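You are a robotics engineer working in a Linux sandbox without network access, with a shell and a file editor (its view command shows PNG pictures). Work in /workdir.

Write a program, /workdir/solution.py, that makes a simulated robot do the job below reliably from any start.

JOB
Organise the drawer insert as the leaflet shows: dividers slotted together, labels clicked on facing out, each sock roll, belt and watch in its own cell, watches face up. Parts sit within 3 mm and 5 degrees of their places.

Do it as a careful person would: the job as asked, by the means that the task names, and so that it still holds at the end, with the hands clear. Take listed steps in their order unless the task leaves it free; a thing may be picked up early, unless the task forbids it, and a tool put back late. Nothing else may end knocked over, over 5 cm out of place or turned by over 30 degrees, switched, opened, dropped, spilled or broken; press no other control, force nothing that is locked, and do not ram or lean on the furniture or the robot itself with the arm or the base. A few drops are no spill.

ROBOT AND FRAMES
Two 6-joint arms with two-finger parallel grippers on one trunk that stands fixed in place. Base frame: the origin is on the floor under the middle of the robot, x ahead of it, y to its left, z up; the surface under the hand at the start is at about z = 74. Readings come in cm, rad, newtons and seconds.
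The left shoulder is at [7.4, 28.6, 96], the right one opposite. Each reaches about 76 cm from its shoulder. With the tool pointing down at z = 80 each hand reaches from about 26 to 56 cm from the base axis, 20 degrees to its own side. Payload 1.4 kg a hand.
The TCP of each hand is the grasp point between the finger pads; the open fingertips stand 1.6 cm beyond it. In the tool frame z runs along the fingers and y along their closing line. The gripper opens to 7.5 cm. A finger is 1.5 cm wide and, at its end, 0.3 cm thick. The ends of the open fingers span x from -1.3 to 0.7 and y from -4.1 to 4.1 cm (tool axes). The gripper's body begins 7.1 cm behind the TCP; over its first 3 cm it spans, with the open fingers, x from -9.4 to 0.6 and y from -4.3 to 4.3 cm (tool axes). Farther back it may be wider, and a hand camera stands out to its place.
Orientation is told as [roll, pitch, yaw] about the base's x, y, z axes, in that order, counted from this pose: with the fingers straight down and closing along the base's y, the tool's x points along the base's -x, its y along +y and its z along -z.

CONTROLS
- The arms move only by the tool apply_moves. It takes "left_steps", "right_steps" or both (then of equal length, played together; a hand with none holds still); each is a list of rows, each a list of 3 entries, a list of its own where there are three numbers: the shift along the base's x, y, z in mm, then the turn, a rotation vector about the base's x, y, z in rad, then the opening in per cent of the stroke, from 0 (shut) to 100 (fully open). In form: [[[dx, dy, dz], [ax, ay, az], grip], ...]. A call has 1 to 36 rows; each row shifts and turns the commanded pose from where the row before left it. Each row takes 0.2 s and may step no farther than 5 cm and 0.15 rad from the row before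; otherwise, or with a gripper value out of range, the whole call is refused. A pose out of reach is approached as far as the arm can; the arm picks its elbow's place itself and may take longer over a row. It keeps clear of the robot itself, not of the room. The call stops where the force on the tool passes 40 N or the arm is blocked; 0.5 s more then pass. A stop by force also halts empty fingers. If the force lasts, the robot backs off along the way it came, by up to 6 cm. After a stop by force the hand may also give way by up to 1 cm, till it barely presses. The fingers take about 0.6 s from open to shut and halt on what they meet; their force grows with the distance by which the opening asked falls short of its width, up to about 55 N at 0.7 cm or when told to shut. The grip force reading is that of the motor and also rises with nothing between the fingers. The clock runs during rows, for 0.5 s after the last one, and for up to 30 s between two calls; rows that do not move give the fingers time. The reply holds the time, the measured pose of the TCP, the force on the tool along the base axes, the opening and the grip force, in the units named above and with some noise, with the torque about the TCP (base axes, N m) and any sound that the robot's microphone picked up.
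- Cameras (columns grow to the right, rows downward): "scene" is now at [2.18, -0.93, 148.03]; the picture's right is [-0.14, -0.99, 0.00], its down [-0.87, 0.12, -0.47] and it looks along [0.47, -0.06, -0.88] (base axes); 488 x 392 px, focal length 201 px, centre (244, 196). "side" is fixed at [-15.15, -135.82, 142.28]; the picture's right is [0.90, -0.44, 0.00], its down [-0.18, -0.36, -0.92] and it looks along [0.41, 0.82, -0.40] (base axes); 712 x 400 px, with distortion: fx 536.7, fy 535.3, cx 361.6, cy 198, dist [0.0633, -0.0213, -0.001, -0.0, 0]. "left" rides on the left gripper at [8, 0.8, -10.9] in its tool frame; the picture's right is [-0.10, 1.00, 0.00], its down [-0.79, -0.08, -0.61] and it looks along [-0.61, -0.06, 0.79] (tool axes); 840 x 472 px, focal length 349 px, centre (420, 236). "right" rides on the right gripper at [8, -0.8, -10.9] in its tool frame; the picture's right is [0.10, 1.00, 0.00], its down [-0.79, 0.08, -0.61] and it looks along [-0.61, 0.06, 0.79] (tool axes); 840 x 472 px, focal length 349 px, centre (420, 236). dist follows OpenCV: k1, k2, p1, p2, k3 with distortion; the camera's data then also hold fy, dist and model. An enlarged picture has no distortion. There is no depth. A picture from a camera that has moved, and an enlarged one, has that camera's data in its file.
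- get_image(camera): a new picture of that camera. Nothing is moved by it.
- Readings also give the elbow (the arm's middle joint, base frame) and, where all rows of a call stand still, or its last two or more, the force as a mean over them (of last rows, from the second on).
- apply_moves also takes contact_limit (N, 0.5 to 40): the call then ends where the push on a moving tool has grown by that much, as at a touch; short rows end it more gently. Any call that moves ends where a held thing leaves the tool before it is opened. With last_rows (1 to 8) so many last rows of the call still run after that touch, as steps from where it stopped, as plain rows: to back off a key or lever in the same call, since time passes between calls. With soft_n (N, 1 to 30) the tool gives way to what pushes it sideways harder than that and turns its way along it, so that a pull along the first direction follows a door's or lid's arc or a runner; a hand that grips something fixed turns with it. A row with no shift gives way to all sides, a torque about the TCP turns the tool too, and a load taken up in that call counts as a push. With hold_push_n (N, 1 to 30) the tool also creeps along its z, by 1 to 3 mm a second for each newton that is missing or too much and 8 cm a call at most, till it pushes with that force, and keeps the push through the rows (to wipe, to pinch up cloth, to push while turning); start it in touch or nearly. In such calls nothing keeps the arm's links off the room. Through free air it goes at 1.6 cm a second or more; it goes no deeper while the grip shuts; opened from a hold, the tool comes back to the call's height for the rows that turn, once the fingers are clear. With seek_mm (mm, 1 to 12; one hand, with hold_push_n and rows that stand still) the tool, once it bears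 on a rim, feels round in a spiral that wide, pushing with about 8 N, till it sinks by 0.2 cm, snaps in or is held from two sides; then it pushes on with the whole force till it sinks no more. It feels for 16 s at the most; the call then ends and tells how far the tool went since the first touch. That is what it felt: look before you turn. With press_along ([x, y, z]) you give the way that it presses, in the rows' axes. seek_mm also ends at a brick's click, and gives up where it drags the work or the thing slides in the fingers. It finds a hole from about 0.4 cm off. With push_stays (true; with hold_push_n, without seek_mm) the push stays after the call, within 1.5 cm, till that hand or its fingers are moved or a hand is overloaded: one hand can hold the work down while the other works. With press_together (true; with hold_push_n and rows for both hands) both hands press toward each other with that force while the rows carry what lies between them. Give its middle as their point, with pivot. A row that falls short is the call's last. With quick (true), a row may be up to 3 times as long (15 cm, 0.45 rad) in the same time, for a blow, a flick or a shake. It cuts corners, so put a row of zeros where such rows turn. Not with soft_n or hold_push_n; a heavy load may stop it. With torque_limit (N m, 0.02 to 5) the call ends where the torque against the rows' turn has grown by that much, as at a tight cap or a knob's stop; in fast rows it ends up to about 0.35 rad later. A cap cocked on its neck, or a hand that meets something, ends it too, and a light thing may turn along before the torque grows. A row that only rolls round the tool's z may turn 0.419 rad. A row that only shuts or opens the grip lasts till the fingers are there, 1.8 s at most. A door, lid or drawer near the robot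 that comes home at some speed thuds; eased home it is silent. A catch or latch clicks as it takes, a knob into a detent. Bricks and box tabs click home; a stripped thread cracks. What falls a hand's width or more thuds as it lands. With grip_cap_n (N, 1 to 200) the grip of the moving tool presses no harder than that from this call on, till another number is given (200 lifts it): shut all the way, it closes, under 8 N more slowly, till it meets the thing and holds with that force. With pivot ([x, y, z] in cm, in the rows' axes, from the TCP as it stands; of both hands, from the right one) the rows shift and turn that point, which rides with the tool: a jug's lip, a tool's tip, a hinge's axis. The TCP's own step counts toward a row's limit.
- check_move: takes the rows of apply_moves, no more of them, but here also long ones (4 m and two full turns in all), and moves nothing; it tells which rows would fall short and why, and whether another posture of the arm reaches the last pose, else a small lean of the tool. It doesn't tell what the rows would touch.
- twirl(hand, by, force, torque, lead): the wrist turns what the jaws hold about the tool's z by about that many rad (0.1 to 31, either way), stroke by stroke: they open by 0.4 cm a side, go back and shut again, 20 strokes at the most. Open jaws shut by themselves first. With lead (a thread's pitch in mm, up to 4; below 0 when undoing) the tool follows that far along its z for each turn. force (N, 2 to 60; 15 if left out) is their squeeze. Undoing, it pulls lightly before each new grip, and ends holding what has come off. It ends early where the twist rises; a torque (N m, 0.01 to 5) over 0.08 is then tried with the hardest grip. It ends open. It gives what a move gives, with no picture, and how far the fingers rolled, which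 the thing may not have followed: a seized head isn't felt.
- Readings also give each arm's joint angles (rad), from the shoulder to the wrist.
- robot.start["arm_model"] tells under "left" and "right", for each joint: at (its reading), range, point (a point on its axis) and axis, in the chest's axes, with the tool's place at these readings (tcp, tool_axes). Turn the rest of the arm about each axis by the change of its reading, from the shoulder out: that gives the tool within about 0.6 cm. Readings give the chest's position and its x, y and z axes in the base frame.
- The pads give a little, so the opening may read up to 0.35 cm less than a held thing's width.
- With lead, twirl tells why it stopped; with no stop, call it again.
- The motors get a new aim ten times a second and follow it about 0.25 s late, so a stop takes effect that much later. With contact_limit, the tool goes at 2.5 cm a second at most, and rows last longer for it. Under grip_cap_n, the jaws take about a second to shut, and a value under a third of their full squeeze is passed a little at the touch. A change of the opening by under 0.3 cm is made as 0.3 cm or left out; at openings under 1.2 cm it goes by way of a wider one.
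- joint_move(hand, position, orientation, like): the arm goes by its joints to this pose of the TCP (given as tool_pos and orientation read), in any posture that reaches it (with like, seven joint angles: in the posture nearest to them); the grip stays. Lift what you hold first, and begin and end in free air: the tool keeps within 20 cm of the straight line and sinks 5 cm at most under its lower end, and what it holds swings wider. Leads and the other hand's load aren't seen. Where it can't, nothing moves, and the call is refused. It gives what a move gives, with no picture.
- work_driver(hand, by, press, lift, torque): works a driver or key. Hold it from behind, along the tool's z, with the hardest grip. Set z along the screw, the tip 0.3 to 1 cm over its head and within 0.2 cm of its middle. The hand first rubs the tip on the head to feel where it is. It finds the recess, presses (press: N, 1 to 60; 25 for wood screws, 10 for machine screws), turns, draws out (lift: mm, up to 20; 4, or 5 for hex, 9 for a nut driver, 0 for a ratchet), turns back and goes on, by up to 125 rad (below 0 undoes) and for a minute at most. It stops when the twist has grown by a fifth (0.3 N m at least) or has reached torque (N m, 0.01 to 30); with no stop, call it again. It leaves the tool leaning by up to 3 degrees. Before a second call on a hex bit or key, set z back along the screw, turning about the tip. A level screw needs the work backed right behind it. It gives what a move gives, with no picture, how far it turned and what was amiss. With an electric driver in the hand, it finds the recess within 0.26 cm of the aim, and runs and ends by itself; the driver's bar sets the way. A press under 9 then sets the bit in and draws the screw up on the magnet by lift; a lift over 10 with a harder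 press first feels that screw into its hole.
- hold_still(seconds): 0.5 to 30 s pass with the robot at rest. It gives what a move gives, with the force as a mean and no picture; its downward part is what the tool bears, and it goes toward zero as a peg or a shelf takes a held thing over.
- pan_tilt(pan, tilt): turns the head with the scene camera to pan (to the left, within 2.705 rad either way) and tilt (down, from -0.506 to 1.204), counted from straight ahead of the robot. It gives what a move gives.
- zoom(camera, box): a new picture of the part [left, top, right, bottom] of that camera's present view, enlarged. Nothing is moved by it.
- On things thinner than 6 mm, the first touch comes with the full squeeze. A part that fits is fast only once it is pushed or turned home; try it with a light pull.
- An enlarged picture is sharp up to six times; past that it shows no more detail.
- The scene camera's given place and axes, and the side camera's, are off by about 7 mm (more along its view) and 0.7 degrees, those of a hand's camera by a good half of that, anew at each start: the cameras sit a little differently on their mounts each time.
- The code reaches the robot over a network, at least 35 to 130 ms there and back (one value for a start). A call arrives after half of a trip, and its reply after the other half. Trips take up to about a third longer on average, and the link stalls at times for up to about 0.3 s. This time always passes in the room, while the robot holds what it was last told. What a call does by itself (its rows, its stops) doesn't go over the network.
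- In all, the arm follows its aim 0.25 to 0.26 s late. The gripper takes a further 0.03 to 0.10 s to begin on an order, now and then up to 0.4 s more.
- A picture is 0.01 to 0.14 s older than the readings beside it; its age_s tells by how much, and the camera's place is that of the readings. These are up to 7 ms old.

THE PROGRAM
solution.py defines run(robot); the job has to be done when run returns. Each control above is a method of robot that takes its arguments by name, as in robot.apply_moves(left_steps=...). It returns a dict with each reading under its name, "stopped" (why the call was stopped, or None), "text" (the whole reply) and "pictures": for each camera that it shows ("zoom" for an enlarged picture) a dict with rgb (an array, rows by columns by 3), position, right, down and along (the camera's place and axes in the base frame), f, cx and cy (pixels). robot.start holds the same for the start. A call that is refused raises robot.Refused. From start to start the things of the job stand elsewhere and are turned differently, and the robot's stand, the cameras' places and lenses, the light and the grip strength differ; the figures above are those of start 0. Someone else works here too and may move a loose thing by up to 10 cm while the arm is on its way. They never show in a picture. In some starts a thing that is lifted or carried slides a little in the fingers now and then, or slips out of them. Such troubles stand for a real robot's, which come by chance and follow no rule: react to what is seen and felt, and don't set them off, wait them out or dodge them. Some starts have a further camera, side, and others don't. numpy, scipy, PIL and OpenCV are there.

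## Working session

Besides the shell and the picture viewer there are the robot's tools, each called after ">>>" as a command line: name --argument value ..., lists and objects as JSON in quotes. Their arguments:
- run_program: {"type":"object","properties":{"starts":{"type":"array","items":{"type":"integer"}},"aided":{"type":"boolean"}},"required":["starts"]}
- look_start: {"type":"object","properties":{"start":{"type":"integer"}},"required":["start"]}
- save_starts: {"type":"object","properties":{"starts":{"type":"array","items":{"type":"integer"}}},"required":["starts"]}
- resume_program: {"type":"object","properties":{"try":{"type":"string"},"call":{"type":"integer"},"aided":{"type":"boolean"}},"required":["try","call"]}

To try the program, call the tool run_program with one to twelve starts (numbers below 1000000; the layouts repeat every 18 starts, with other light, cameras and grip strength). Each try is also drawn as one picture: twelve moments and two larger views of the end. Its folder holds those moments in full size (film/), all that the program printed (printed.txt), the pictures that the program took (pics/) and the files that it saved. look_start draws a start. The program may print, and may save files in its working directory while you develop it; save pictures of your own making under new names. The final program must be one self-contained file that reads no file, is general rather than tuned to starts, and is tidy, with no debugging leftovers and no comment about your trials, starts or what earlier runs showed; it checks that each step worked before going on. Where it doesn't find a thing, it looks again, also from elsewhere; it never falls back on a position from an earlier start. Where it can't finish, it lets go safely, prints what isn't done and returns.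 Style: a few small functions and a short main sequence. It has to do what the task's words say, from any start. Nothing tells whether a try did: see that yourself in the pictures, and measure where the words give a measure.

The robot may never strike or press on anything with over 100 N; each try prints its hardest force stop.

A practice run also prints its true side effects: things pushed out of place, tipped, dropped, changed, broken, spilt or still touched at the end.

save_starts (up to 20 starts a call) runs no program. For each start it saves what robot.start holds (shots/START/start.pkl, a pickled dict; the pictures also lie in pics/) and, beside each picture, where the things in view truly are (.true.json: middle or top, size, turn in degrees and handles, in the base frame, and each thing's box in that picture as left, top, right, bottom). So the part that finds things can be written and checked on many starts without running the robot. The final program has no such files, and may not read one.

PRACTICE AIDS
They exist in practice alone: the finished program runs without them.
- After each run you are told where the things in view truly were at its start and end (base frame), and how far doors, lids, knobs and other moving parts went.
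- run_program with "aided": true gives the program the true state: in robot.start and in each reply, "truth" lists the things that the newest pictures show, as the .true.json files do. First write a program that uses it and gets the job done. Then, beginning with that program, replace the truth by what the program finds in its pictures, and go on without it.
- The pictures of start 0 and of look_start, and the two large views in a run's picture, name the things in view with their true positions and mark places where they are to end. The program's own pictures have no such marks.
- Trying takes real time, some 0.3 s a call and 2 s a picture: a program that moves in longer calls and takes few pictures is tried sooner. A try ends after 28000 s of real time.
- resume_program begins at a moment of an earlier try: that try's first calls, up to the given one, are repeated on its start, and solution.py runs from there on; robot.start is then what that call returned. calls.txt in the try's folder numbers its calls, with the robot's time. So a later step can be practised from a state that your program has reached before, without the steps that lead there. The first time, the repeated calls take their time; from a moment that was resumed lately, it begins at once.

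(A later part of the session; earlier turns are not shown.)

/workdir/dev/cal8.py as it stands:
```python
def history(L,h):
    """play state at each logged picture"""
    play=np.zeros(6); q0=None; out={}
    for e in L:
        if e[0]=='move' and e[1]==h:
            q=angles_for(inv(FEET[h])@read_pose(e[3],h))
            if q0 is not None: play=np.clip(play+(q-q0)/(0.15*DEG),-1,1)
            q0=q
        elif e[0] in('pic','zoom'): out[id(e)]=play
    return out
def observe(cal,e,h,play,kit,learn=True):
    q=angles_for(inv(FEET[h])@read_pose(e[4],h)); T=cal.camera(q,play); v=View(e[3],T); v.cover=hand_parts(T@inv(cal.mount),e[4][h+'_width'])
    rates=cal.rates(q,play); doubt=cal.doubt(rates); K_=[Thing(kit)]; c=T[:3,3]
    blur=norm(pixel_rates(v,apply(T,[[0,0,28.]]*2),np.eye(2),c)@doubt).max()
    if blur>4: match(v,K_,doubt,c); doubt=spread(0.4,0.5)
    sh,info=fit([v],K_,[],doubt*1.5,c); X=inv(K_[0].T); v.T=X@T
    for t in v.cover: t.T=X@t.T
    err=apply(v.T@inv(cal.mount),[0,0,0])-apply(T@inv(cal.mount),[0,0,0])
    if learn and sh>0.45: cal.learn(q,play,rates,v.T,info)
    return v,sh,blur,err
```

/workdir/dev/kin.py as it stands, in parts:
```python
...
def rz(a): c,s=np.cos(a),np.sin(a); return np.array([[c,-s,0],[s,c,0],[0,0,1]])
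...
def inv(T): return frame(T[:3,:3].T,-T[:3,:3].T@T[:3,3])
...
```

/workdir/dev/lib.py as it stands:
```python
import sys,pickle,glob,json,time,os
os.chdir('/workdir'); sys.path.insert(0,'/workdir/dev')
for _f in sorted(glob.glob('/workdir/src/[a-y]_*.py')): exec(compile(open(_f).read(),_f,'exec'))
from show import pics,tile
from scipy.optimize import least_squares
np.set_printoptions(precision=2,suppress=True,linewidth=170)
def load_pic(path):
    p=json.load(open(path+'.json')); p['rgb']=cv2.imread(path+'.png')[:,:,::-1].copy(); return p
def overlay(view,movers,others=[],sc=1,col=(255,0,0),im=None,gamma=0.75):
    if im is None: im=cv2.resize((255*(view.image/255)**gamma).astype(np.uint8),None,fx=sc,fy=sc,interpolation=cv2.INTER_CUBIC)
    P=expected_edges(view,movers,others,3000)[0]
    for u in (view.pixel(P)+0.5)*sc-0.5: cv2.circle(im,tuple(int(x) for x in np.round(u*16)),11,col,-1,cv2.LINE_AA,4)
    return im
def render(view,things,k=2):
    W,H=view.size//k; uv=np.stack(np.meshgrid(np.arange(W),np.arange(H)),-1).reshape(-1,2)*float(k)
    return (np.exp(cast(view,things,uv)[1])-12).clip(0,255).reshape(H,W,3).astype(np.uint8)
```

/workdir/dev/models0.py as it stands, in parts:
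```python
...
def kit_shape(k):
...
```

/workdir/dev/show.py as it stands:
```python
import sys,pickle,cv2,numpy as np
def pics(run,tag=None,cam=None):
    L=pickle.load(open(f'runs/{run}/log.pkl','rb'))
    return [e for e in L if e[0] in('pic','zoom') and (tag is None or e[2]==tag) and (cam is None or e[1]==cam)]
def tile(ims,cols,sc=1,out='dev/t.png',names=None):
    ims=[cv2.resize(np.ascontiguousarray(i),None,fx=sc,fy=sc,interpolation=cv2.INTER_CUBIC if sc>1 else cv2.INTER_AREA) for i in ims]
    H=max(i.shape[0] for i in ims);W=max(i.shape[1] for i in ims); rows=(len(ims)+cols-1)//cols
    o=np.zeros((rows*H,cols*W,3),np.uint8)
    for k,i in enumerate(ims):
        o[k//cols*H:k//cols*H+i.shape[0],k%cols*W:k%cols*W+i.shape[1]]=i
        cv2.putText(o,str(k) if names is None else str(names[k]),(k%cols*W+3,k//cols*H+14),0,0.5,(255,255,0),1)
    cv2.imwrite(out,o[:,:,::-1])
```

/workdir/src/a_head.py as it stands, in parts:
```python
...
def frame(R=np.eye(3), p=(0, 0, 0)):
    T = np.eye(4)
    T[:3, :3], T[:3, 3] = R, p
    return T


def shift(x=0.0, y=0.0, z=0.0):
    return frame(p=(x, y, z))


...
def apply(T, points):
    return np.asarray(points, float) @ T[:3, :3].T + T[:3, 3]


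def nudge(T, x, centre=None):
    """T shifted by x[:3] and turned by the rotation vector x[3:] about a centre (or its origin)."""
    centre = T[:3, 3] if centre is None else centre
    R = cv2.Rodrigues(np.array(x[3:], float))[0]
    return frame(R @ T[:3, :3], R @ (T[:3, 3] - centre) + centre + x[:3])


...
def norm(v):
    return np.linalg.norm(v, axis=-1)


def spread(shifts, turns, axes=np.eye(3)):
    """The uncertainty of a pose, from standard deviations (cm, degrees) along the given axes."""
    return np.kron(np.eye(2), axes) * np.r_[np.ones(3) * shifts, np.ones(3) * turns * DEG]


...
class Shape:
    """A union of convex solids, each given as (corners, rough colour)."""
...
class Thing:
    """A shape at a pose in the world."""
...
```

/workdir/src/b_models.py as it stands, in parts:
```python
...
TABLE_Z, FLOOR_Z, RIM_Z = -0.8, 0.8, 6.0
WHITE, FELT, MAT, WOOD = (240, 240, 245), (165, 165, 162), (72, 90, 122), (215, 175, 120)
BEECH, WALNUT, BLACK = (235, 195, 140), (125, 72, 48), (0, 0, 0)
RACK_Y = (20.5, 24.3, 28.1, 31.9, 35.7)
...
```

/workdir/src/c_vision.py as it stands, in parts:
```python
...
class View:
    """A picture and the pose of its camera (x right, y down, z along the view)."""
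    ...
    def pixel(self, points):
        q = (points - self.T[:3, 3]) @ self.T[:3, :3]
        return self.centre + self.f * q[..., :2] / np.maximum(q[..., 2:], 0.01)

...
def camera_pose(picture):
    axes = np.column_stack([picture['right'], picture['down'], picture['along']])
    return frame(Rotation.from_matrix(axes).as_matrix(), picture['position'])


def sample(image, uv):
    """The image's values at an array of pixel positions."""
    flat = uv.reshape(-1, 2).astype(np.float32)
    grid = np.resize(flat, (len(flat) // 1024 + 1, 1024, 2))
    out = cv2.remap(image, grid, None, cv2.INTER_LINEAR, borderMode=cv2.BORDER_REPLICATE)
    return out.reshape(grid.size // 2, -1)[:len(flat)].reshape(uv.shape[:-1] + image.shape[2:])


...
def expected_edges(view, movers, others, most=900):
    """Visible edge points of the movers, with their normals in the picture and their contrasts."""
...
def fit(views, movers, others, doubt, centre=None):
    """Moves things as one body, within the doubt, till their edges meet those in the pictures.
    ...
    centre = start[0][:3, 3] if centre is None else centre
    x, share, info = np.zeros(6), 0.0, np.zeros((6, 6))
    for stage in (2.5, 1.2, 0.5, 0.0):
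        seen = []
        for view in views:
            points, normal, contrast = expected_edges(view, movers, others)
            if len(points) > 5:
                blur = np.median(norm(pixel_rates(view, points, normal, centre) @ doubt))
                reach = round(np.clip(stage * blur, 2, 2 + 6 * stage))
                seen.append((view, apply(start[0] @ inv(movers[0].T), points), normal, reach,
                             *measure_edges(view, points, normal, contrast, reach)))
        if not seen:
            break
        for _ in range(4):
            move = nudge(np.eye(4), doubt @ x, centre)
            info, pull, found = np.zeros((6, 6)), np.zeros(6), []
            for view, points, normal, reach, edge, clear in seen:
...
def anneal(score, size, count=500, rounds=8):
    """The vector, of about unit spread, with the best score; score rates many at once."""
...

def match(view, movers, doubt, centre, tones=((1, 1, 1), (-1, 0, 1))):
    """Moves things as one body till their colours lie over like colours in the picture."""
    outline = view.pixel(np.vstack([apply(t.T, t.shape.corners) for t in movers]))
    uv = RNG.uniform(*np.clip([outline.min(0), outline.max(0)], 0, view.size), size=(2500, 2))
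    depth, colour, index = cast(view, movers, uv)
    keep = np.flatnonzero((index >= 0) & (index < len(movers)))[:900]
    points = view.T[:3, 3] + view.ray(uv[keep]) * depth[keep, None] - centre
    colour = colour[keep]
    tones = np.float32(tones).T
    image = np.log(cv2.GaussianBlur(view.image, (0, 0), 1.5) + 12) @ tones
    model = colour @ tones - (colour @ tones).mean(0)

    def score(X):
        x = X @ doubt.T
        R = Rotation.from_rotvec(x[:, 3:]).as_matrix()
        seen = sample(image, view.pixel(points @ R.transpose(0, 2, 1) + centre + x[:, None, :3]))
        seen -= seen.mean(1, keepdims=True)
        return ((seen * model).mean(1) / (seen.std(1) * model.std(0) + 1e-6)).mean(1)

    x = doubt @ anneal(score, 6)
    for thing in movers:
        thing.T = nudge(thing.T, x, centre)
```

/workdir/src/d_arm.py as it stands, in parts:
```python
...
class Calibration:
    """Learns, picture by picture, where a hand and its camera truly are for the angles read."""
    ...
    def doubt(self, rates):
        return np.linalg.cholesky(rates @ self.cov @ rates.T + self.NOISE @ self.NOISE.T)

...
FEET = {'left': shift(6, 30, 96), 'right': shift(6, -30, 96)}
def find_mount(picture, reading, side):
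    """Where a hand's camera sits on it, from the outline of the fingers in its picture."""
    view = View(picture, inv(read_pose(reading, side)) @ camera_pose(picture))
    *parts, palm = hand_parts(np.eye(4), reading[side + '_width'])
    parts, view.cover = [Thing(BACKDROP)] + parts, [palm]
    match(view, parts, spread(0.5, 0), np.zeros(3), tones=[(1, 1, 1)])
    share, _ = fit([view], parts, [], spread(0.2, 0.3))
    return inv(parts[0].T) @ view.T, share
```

View /workdir/dev/t.png

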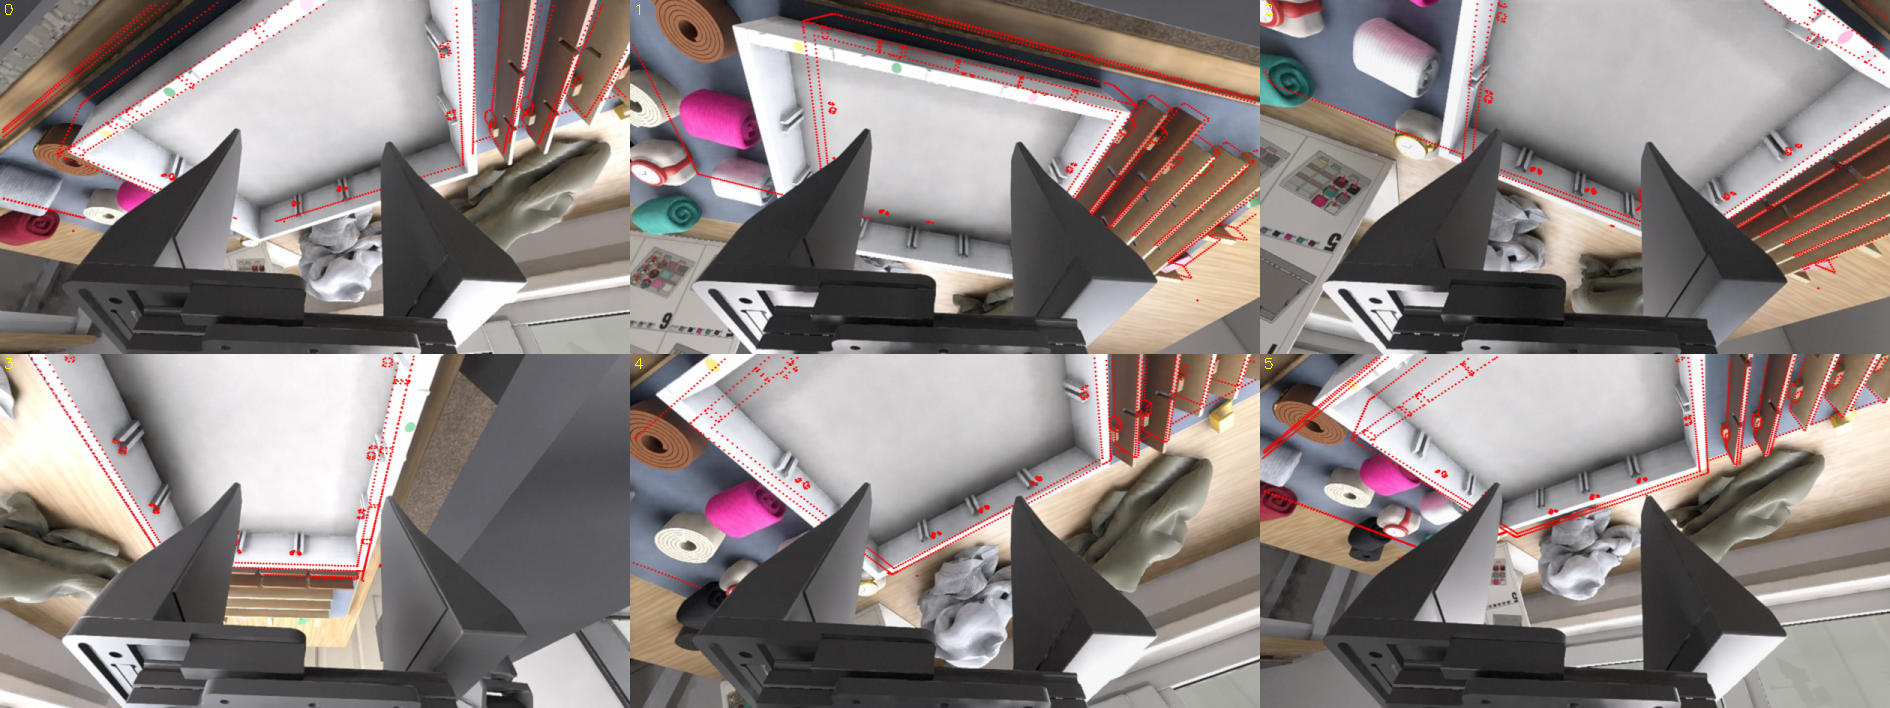

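```bash
cd /workdir; python3 - <<'E'
s=open('src/c_vision.py').read()
a=s.index("def match("); 
s=s[:a]+'''def match(view, movers, others, doubt, centre):
    """Moves things as one body, from far off, till their edges lie near those in the picture."""
    for flank, part in ((9, 1.0), (4, 0.3)):
        points, normal, contrast = expected_edges(view, movers, others, 300)
        if len(points) < 20:
            return
        image = np.log(cv2.GaussianBlur(view.image, (0, 0), flank / 2) + 12)

        def score(X):
            x = X @ doubt.T * part
            R = Rotation.from_rotvec(x[:, 3:]).as_matrix().transpose(0, 2, 1)
            uv = view.pixel((points - centre) @ R + centre + x[:, None, :3])
            step = sample(image, uv + flank / 2 * normal) - sample(image, uv - flank / 2 * normal)
            return np.tanh(np.einsum('ijk,jk->ij', step, contrast) / 0.4).mean(1)

        x = doubt @ anneal(score, 6) * part
        for thing in movers:
            thing.T = nudge(thing.T, x, centre)


def search(view, movers, others, doubt, centre, enough=0.75, tries=4):
    """Like fit, for things that may be far from where they are thought to be."""
    start, results = [t.T for t in movers], []
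    while len(results) < tries and not any(r[0] > enough for r in results):
        for thing, T in zip(movers, start):
            thing.T = T
        match(view, movers, others, doubt, centre)
        results.append((*fit([view], movers, others, doubt, centre), [t.T for t in movers]))
    share, info, poses = max(results, key=lambda r: r[0])
    for thing, T in zip(movers, poses):
        thing.T = T
    return share, info


'''
s=s.replace("np.clip(stage * blur, 2, 2 + 6 * stage)","np.clip(stage * blur, 2, 2 + 4 * stage)")
open('src/c_vision.py','w').write(s)
s=open('src/d_arm.py').read()
s=s.replace('''    parts, view.cover = [Thing(BACKDROP)] + parts, [palm]
    match(view, parts, spread(0.5, 0), np.zeros(3), tones=[(1, 1, 1)])
    share, _ = fit([view], parts, [], spread(0.2, 0.3))
''','''    parts, view.cover = [Thing(BACKDROP)] + parts, [palm]
    share, _ = search(view, parts, [], spread(0.5, 0.2), np.zeros(3), 0.9)
''')
open('src/d_arm.py','w').write(s)
s=open('dev/cal8.py').read()
s=s.replace('''    if blur>4: match(v,K_,doubt,c); doubt=spread(0.4,0.5)
    sh,info=fit([v],K_,[],doubt*1.5,c);''','''    sh,info=search(v,K_,[],doubt*1.3,c) if blur>3 else fit([v],K_,[],doubt*1.5,c)
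    ''').replace("     X=inv","    X=inv").replace("sh>0.45","sh>0.6")
open('dev/cal8.py','w').write(s)
E
cat > dev/t1.py <<'E'
exec(open('dev/lib.py').read()); exec(open('dev/models0.py').read()); exec(open('dev/cal8.py').read())
k=pickle.load(open('dev/k.pkl','rb')); k.update(my0=-44.1); kit=kit_shape(k)
L=pickle.load(open('runs/006_start8/log.pkl','rb')); out,cals=pickle.load(open('dev/v8.pkl','rb'))
for h in FEET:
    P=[e for e in L if e[0]=='pic' and e[1]==h and e[2]=='cal']; H=history(L,h); t=time.time()
    print(h,'first',[round(observe(Calibration(shift(-35,-6.5,-74.8)@FEET[h],cals[h].mount),e,h,H[id(e)],kit,False)[1],2).item() for e in P],time.time()-t)
    cal=Calibration(shift(-35,-6.5,-74.8)@FEET[h],cals[h].mount)
    R=[observe(cal,e,h,H[id(e)],kit) for e in P]; print('seq',[round(r[1],2).item() for r in R],[round(norm(r[3])*10,1).item() for r in R])
    p=cal.SIGMA*cal.x; print(p[:6]/DEG,p[6:9],p[9:12]/DEG,p[12:15],p[15:18]/DEG,p[18:24]/DEG,p[24:]/DEG)
S=[]
for s in range(18):
    d=pickle.load(open(f'shots/{s}/start.pkl','rb')); S+=[round(find_mount(d['pictures'][h],d,h)[1],2).item() for h in FEET]
print(S)
E
python3 dev/t1.py
```

```text
left first [0.72, 0.87, 0.58, 0.74, 0.77, 0.78, 0.71, 0.79, 0.71, 0.72, 0.79, 0.66, 0.89, 0.76, 0.79, 0.77] 11.291654109954834
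seq [0.72, 0.89, 0.57, 0.77, 0.78, 0.8, 0.73, 0.83, 0.69, 0.73, 0.77, 0.67, 0.92, 0.79, 0.8, 0.76] [15.9, 4.5, 1.9, 0.7, 3.1, 0.4, 1.7, 0.1, 0.6, 0.7, 0.7, 0.2, 0.1, 0.5, 0.1, 0.3]
[ 0.24  0.13  0.23  2.45 -1.15  1.2 ] [ 0.56  0.6  -0.38] [ 0.47 -1.04  0.23] [ 0.09  0.03 -0.07] [-0.12  0.35 -0.09] [0.   0.03 0.   0.52 0.31 0.15] [-0.15 -0.05 -0.01 -0.09 -0.06 -0.03]
right first [0.73, 0.78, 0.8, 0.64, 0.78, 0.72, 0.77, 0.82, 0.57, 0.74, 0.82, 0.56, 0.72, 0.78, 0.76, 0.9] 9.37023663520813
seq [0.72, 0.79, 0.78, 0.67, 0.77, 0.71, 0.77, 0.82, 0.65, 0.77, 0.8, 0.5, 0.69, 0.77, 0.77, 0.88] [9.7, 1.8, 2.5, 1.5, 0.3, 1.1, 0.4, 0.4, 1.3, 0.6, 1.0, 1.3, 0.4, 0.5, 0.3, 0.4]
[ 0.15  0.73 -0.29  0.14 -0.85  3.3 ] [-0.62  0.78 -0.22] [ 0.21 -0.92  0.12] [ 0.12 -0.01 -0.03] [-0.02  0.33 -0.08] [0.   0.01 0.01 0.39 0.55 0.15] [-0.14 -0.02 -0.02 -0.05 -0.12 -0.04]
[0.97, 0.96, 0.81, 0.76, 0.95, 0.76, 0.93, 0.77, 0.96, 0.55, 0.7, 0.93, 0.95, 0.8, 0.84, 0.95, 0.93, 0.91, 0.85, 0.78, 0.77, 0.78, 0.91, 0.78, 0.77, 0.56, 0.9, 0.74, 0.89, 0.73, 0.96, 0.92, 0.98, 0.93, 0.79, 0.79]
```

```bash
cd /workdir; cat >> src/b_models.py <<'E'


def insert_solids():
    solids = [(box((-12.5, 12.5), (-15.5, 15.5), (0, FLOOR_Z)), FELT)]
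    for s in (-1, 1):
        solids += [(box((12 * s, 13 * s), (-16, 16), (0, RIM_Z)), WHITE),
                   (box((-13, 13), (15 * s, 16 * s), (0, RIM_Z)), WHITE)]
    return solids


def rack_solids():
    """The mat with the blocks that hold the dividers and the stands for the labels."""
    solids = [(box((-17.5, 24), (-56, 56), (TABLE_Z - 0.01, TABLE_Z)), WOOD),
              (box((-15.05, 19), (-44.05, 44.05), (TABLE_Z, -0.01)), WOOD),
              (box((-14.72, 18.67), (-43.72, 43.72), (-0.1, 0)), MAT)]
    solids += [(box((x - 0.45, x + 0.45), (38.9, 43.5), (0, 2.4)), BEECH) for x in (-8, 2, 12)]
    for y, s, t in itertools.product(RACK_Y, (-1, 1), (-1, 1)):
        x = 2 + s * (11 if y < 26 else 8.5)
        solids.append((box((x - 0.78, x + 0.78), (y + 0.3 * t, y + 0.87 * t), (0, 1.4)), BEECH))
    return solids


KIT = Shape(insert_solids() + rack_solids())
LONG = Shape([(box((-14.95, 14.95), (-0.2, 0.2), (-2, 2)), WALNUT)])
SHORT = Shape([(box((-11.95, 11.95), (-0.2, 0.2), (-2, 2)), BEECH)])
E
cat > dev/scn.py <<'E'
def kit_things(): return [Thing(KIT)]+[Thing(LONG if y<26 else SHORT,shift(2,y,2)) for y in RACK_Y]
def survey(s):
    d=glob.glob(f'runs/00[45]_start{s}')[0]; return [load_pic(f'{d}/pics/{n}') for n in ('005_scene','006_zoom','007_zoom','008_zoom','009_zoom','010_zoom')]
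def truth(s):
    seen={}
    for f in glob.glob(f'shots/{s}/pics/*.true.json'):
        for t in json.load(open(f))['things']: seen[(t['name'],tuple(t['centre']))]=t
    ins=[t for t in seen.values() if t['name']=='drawer insert'][0]; W=frame(rz((ins['yaw']+90)*DEG),ins['centre'][:2]+[74.8])
    return W,[(t['name'],apply(inv(W),t['centre']),t['yaw']-ins['yaw']-90,t['tilt']) for t in seen.values()]
E
cat > dev/t1.py <<'E'
exec(open('dev/lib.py').read()); exec(open('dev/scn.py').read())
out={}; ims=[]
for s in range(18):
    P=survey(s); t=time.time(); W0=shift(42,0,74.8); T=inv(W0)@camera_pose(P[0]); V=[View(p,T) for p in P]; K_=kit_things()
    sh,_=search(V[0],K_,[],spread([7,7,.7],[.7,.7,3]),np.zeros(3),0.4)
    sh2,info=fit(V[1:],K_,[],spread(0.6,0.8),np.zeros(3)); sh2,info=fit(V[1:],K_,[],spread(0.3,0.3),np.zeros(3))
    W=W0@K_[0].T; g=gap(truth(s)[0],W); print(s,'%.2f %.2f'%(sh,sh2),g[:3],g[3:]/DEG,'%.1fs'%(time.time()-t))
    for v in V: v.T=inv(K_[0].T)@T
    out[s]=V[0].T; ims.append(P[3]['rgb'])
pickle.dump(out,open('dev/sceneT.pkl','wb'))
tile([ims[i] for i in (1,4,6,7,9,10,11,13,14,15,16,17)],4)
E
python3 dev/t1.py
```

```text
0 0.80 0.88 [-0.22  0.45 -0.28] [-0.11  0.12 -0.44] 0.9s
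1 0.53 0.43 [-0.07 -7.22  0.89] [-0.01 -0.13  0.72] 0.8s
2 0.80 0.84 [ 0.77  0.91 -0.42] [0.15 0.06 0.78] 0.8s
3 0.79 0.85 [ 0.49 -0.77 -1.08] [-0.28  0.33  0.  ] 0.8s
4 0.80 0.86 [-0.43 -0.37 -1.61] [-0.2   0.34 -0.19] 0.9s
5 0.77 0.85 [-0.45 -0.61  0.29] [-0.03  0.1  -0.29] 0.8s
6 0.79 0.88 [ 1.45 -0.53 -2.32] [ 0.28  0.09 -0.03] 0.8s
7 0.77 0.84 [ 1.04 -0.35 -0.62] [-0.41 -0.35  0.8 ] 0.8s
8 0.75 0.87 [ 0.19 -0.24 -1.34] [-0.26  0.41  0.17] 0.9s
9 0.73 0.82 [0.64 0.43 0.56] [-0.2  -0.09  0.32] 0.9s
10 0.79 0.84 [-0.66  0.03  0.3 ] [0.08 0.33 0.36] 0.9s
11 0.80 0.88 [-0.07 -0.75 -1.08] [-0.19  0.69 -0.74] 0.9s
12 0.78 0.82 [0.96 0.5  0.6 ] [ 0.04 -0.25  0.77] 0.9s
13 0.82 0.85 [ 1.17  1.42 -0.2 ] [ 1.04 -0.21  0.65] 0.9s
14 0.85 0.84 [-0.13  0.18 -1.37] [-0.22  0.2   0.65] 0.8s
15 0.77 0.82 [0.8  0.11 0.62] [ 0.11 -0.96  0.25] 0.9s
16 0.87 0.87 [ 0.84 -0.06  0.83] [ 0.08 -0.3  -0.29] 0.9s
17 0.83 0.84 [-1.26  0.58  0.03] [0.42 0.83 0.48] 0.9s
```

View /workdir/dev/t.png

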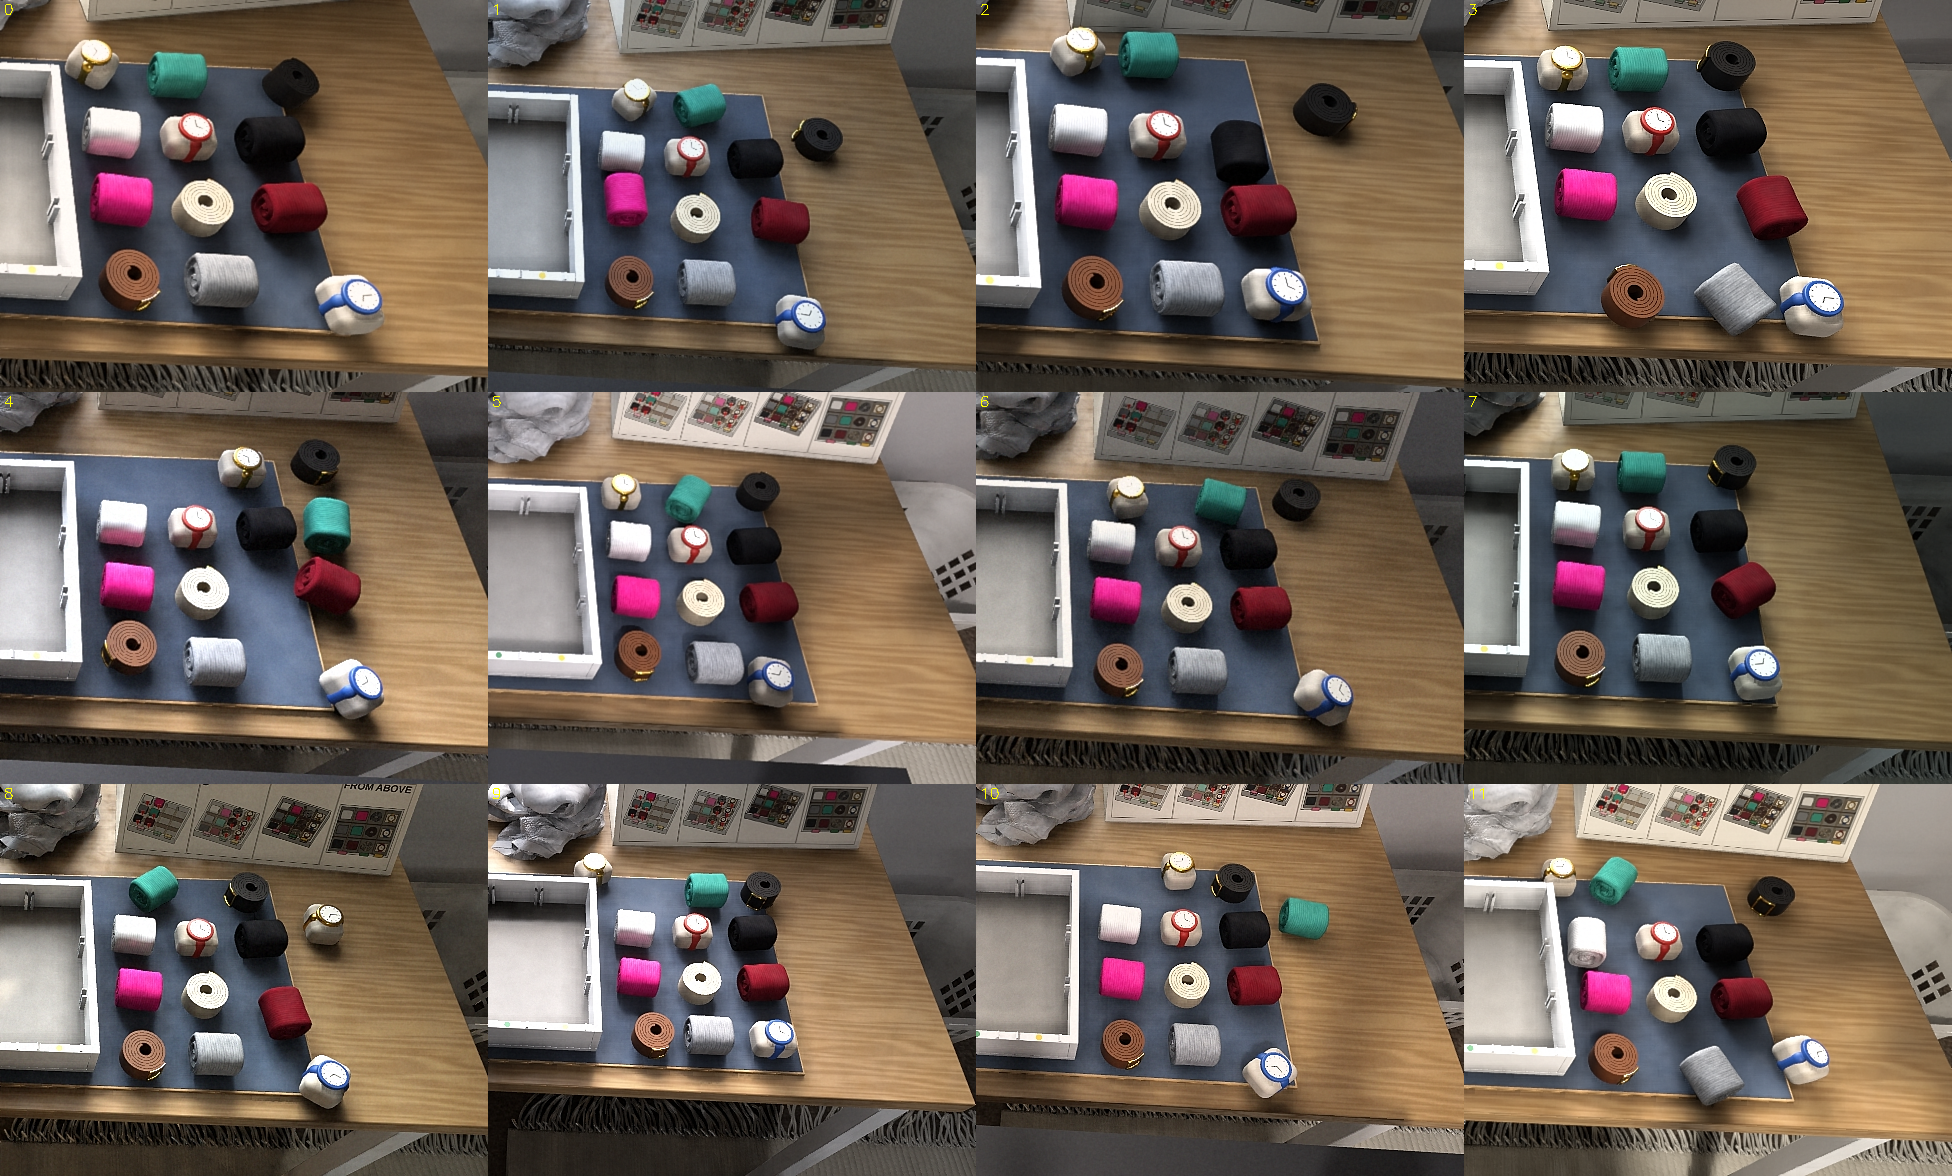

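```bash
cd /workdir; ls; ls src dev; wc -l src/*; cat src/a_head.py src/b_models.py
```

```text
dev
pics
runs
shots
solution.py
src
start0
dev:
base0.py
cal8.py
e1.py
e2.py
e3.py
e4.py
e5.py
env.py
fit8.pkl
fit8b.pkl
fit8c.pkl
g.pkl
g1.py
g2.py
g3.py
g4.py
g5.py
g6.py
g7.py
k.pkl
k1.py
kin.py
lab.py
lib.py
m0.png
m1.png
m2.png
models0.py
mont.py
sceneT.pkl
sceneT8.pkl
scn.py
show.py
t.png
t1.py
t2.png
tile.py
truth.py
v8.pkl
vis.py
vis2.py
z8.pkl

src:
a_head.py
b_models.py
c_vision.py
d_arm.py
  126 src/a_head.py
   52 src/b_models.py
  188 src/c_vision.py
  118 src/d_arm.py
  484 total
"""Organises the drawer insert: dividers, labels, socks, belts and watches, as its leaflet shows.

Lengths are in cm. The world frame has its origin in the middle of the insert's underside, x toward
the insert's back wall, y to the left and z up. Things are modelled as unions of convex solids and
found by fitting these models to pictures; the same fits calibrate both arms while they work.
"""
import itertools

import cv2
import numpy as np
from scipy.optimize import linear_sum_assignment
from scipy.spatial import ConvexHull
from scipy.spatial.transform import Rotation

DEG = np.pi / 180
RNG = np.random.default_rng(0)


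class Trouble(Exception):
    """A step did not work out."""


# ---------------------------------------------------------------- geometry

def rx(a):
    c, s = np.cos(a), np.sin(a)
    return np.array([[1, 0, 0], [0, c, -s], [0, s, c]])


def ry(a):
    c, s = np.cos(a), np.sin(a)
    return np.array([[c, 0, s], [0, 1, 0], [-s, 0, c]])


def rz(a):
    c, s = np.cos(a), np.sin(a)
    return np.array([[c, -s, 0], [s, c, 0], [0, 0, 1]])


def frame(R=np.eye(3), p=(0, 0, 0)):
    T = np.eye(4)
    T[:3, :3], T[:3, 3] = R, p
    return T


def shift(x=0.0, y=0.0, z=0.0):
    return frame(p=(x, y, z))


def inv(T):
    return frame(T[:3, :3].T, -T[:3, :3].T @ T[:3, 3])


def apply(T, points):
    return np.asarray(points, float) @ T[:3, :3].T + T[:3, 3]


def nudge(T, x, centre=None):
    """T shifted by x[:3] and turned by the rotation vector x[3:] about a centre (or its origin)."""
    centre = T[:3, 3] if centre is None else centre
    R = cv2.Rodrigues(np.array(x[3:], float))[0]
    return frame(R @ T[:3, :3], R @ (T[:3, 3] - centre) + centre + x[:3])


def gap(A, B):
    """The shift and the turn that nudge A onto B."""
    return np.r_[B[:3, 3] - A[:3, 3], Rotation.from_matrix(B[:3, :3] @ A[:3, :3].T).as_rotvec()]


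def norm(v):
    return np.linalg.norm(v, axis=-1)


def spread(shifts, turns, axes=np.eye(3)):
    """The uncertainty of a pose, from standard deviations (cm, degrees) along the given axes."""
    return np.kron(np.eye(2), axes) * np.r_[np.ones(3) * shifts, np.ones(3) * turns * DEG]


def box(xs, ys, zs):
    return np.array(list(itertools.product(xs, ys, zs)), float)


def prism(outline, span, axis):
    """The corners of a flat outline drawn out along one axis."""
    return np.vstack([np.insert(np.array(outline, float), axis, s, axis=1) for s in span])


class Shape:
    """A union of convex solids, each given as (corners, rough colour)."""

    def __init__(self, solids, step=0.4):
        self.solids, faces, points, dirs = solids, [], [], []
        for corners, _ in solids:
            hull = ConvexHull(corners)
            faces.append(np.unique(hull.equations.round(5) + 0.0, axis=0))
            for i, k in itertools.product(range(hull.nsimplex), range(3)):
                j = hull.neighbors[i, k]
                if i < j and hull.equations[i, :3] @ hull.equations[j, :3] < 0.999:
                    a, b = corners[np.delete(hull.simplices[i], k)]
                    n = int(np.ceil(norm(b - a) / step))
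                    points.append(a + np.outer((np.arange(n) + 0.5) / n, b - a))
                    dirs.append(np.tile((b - a) / norm(b - a), (n, 1)))
        self.faces = [f.astype(np.float32) for f in faces]
        self.points, self.dirs = np.vstack(points), np.vstack(dirs)
        self.low = np.array([c.min(0) for c, _ in solids])
        self.high = np.array([c.max(0) for c, _ in solids])
        self.corners = np.vstack([c for c, _ in solids])


class Thing:
    """A shape at a pose in the world."""

    def __init__(self, shape, T=np.eye(4), name=''):
        self.shape, self.T, self.name = shape, T, name

    def distance(self, points, cap=2.0):
        """How far each point lies outside this thing (below 0: inside), up to cap."""
        local = apply(inv(self.T), points)
        d = np.full(len(local), cap)
        near = (self.shape.low < local.max(0) + cap) & (self.shape.high > local.min(0) - cap)
        for k in np.flatnonzero(near.all(1)):
            faces = self.shape.faces[k]
            d = np.minimum(d, (faces[:, :3] @ local.T + faces[:, 3:]).max(0))
        return d


# ---------------------------------------------------------------- the things of the job

TABLE_Z, FLOOR_Z, RIM_Z = -0.8, 0.8, 6.0
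WHITE, FELT, MAT, WOOD = (240, 240, 245), (165, 165, 162), (72, 90, 122), (215, 175, 120)
BEECH, WALNUT, BLACK = (235, 195, 140), (125, 72, 48), (0, 0, 0)
RACK_Y = (20.5, 24.3, 28.1, 31.9, 35.7)


def finger(side):
    """One finger, with its inner face at y = 0: a thin blade and the wedge behind it."""
    tip = box((-0.72, 0.46), (0, 0.29 * side), (1.52,))
    waist = box((-2.93, 0.54), (0.02 * side, 0.74 * side), (-1.22,))
    root = box((-5.9, 0.54), (0.06 * side, 2.46 * side), (-5.3,))
    return Shape([(np.vstack([tip, waist]), BLACK), (np.vstack([waist, root]), BLACK)], 0.25)


FINGERS = finger(-1), finger(1)
PALM = Shape([(np.vstack([box((-6.2, 1.1), (-6.4, 6.4), (-5.0,)),
                          box((-9.4, 1.1), (-6.4, 6.4), (-6.4, -8.8))]), BLACK)], 0.8)
WRIST_PARTS = Shape([(box((-8, -0.8), (-3.6, 3.6), (-21, -8.8)), BLACK),
                     (box((-0.8, 9.8), (-2.1, 2.1), (-12.8, -9.8)), BLACK)], 0.8)
BACKDROP = Shape([(box((-9, 3), (-9, 9), (1.6, 1.61)), WHITE)], 50)


def hand_parts(T, width):
    return [Thing(FINGERS[0], T @ shift(y=-width / 2)), Thing(FINGERS[1], T @ shift(y=width / 2)),
            Thing(PALM, T)]


def insert_solids():
    solids = [(box((-12.5, 12.5), (-15.5, 15.5), (0, FLOOR_Z)), FELT)]
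    for s in (-1, 1):
        solids += [(box((12 * s, 13 * s), (-16, 16), (0, RIM_Z)), WHITE),
                   (box((-13, 13), (15 * s, 16 * s), (0, RIM_Z)), WHITE)]
    return solids


def rack_solids():
    """The mat with the blocks that hold the dividers and the stands for the labels."""
    solids = [(box((-17.5, 24), (-56, 56), (TABLE_Z - 0.01, TABLE_Z)), WOOD),
              (box((-15.05, 19), (-44.05, 44.05), (TABLE_Z, -0.01)), WOOD),
              (box((-14.72, 18.67), (-43.72, 43.72), (-0.1, 0)), MAT)]
    solids += [(box((x - 0.45, x + 0.45), (38.9, 43.5), (0, 2.4)), BEECH) for x in (-8, 2, 12)]
    for y, s, t in itertools.product(RACK_Y, (-1, 1), (-1, 1)):
        x = 2 + s * (11 if y < 26 else 8.5)
        solids.append((box((x - 0.78, x + 0.78), (y + 0.3 * t, y + 0.87 * t), (0, 1.4)), BEECH))
    return solids


KIT = Shape(insert_solids() + rack_solids())
LONG = Shape([(box((-14.95, 14.95), (-0.2, 0.2), (-2, 2)), WALNUT)])
SHORT = Shape([(box((-11.95, 11.95), (-0.2, 0.2), (-2, 2)), BEECH)])
```

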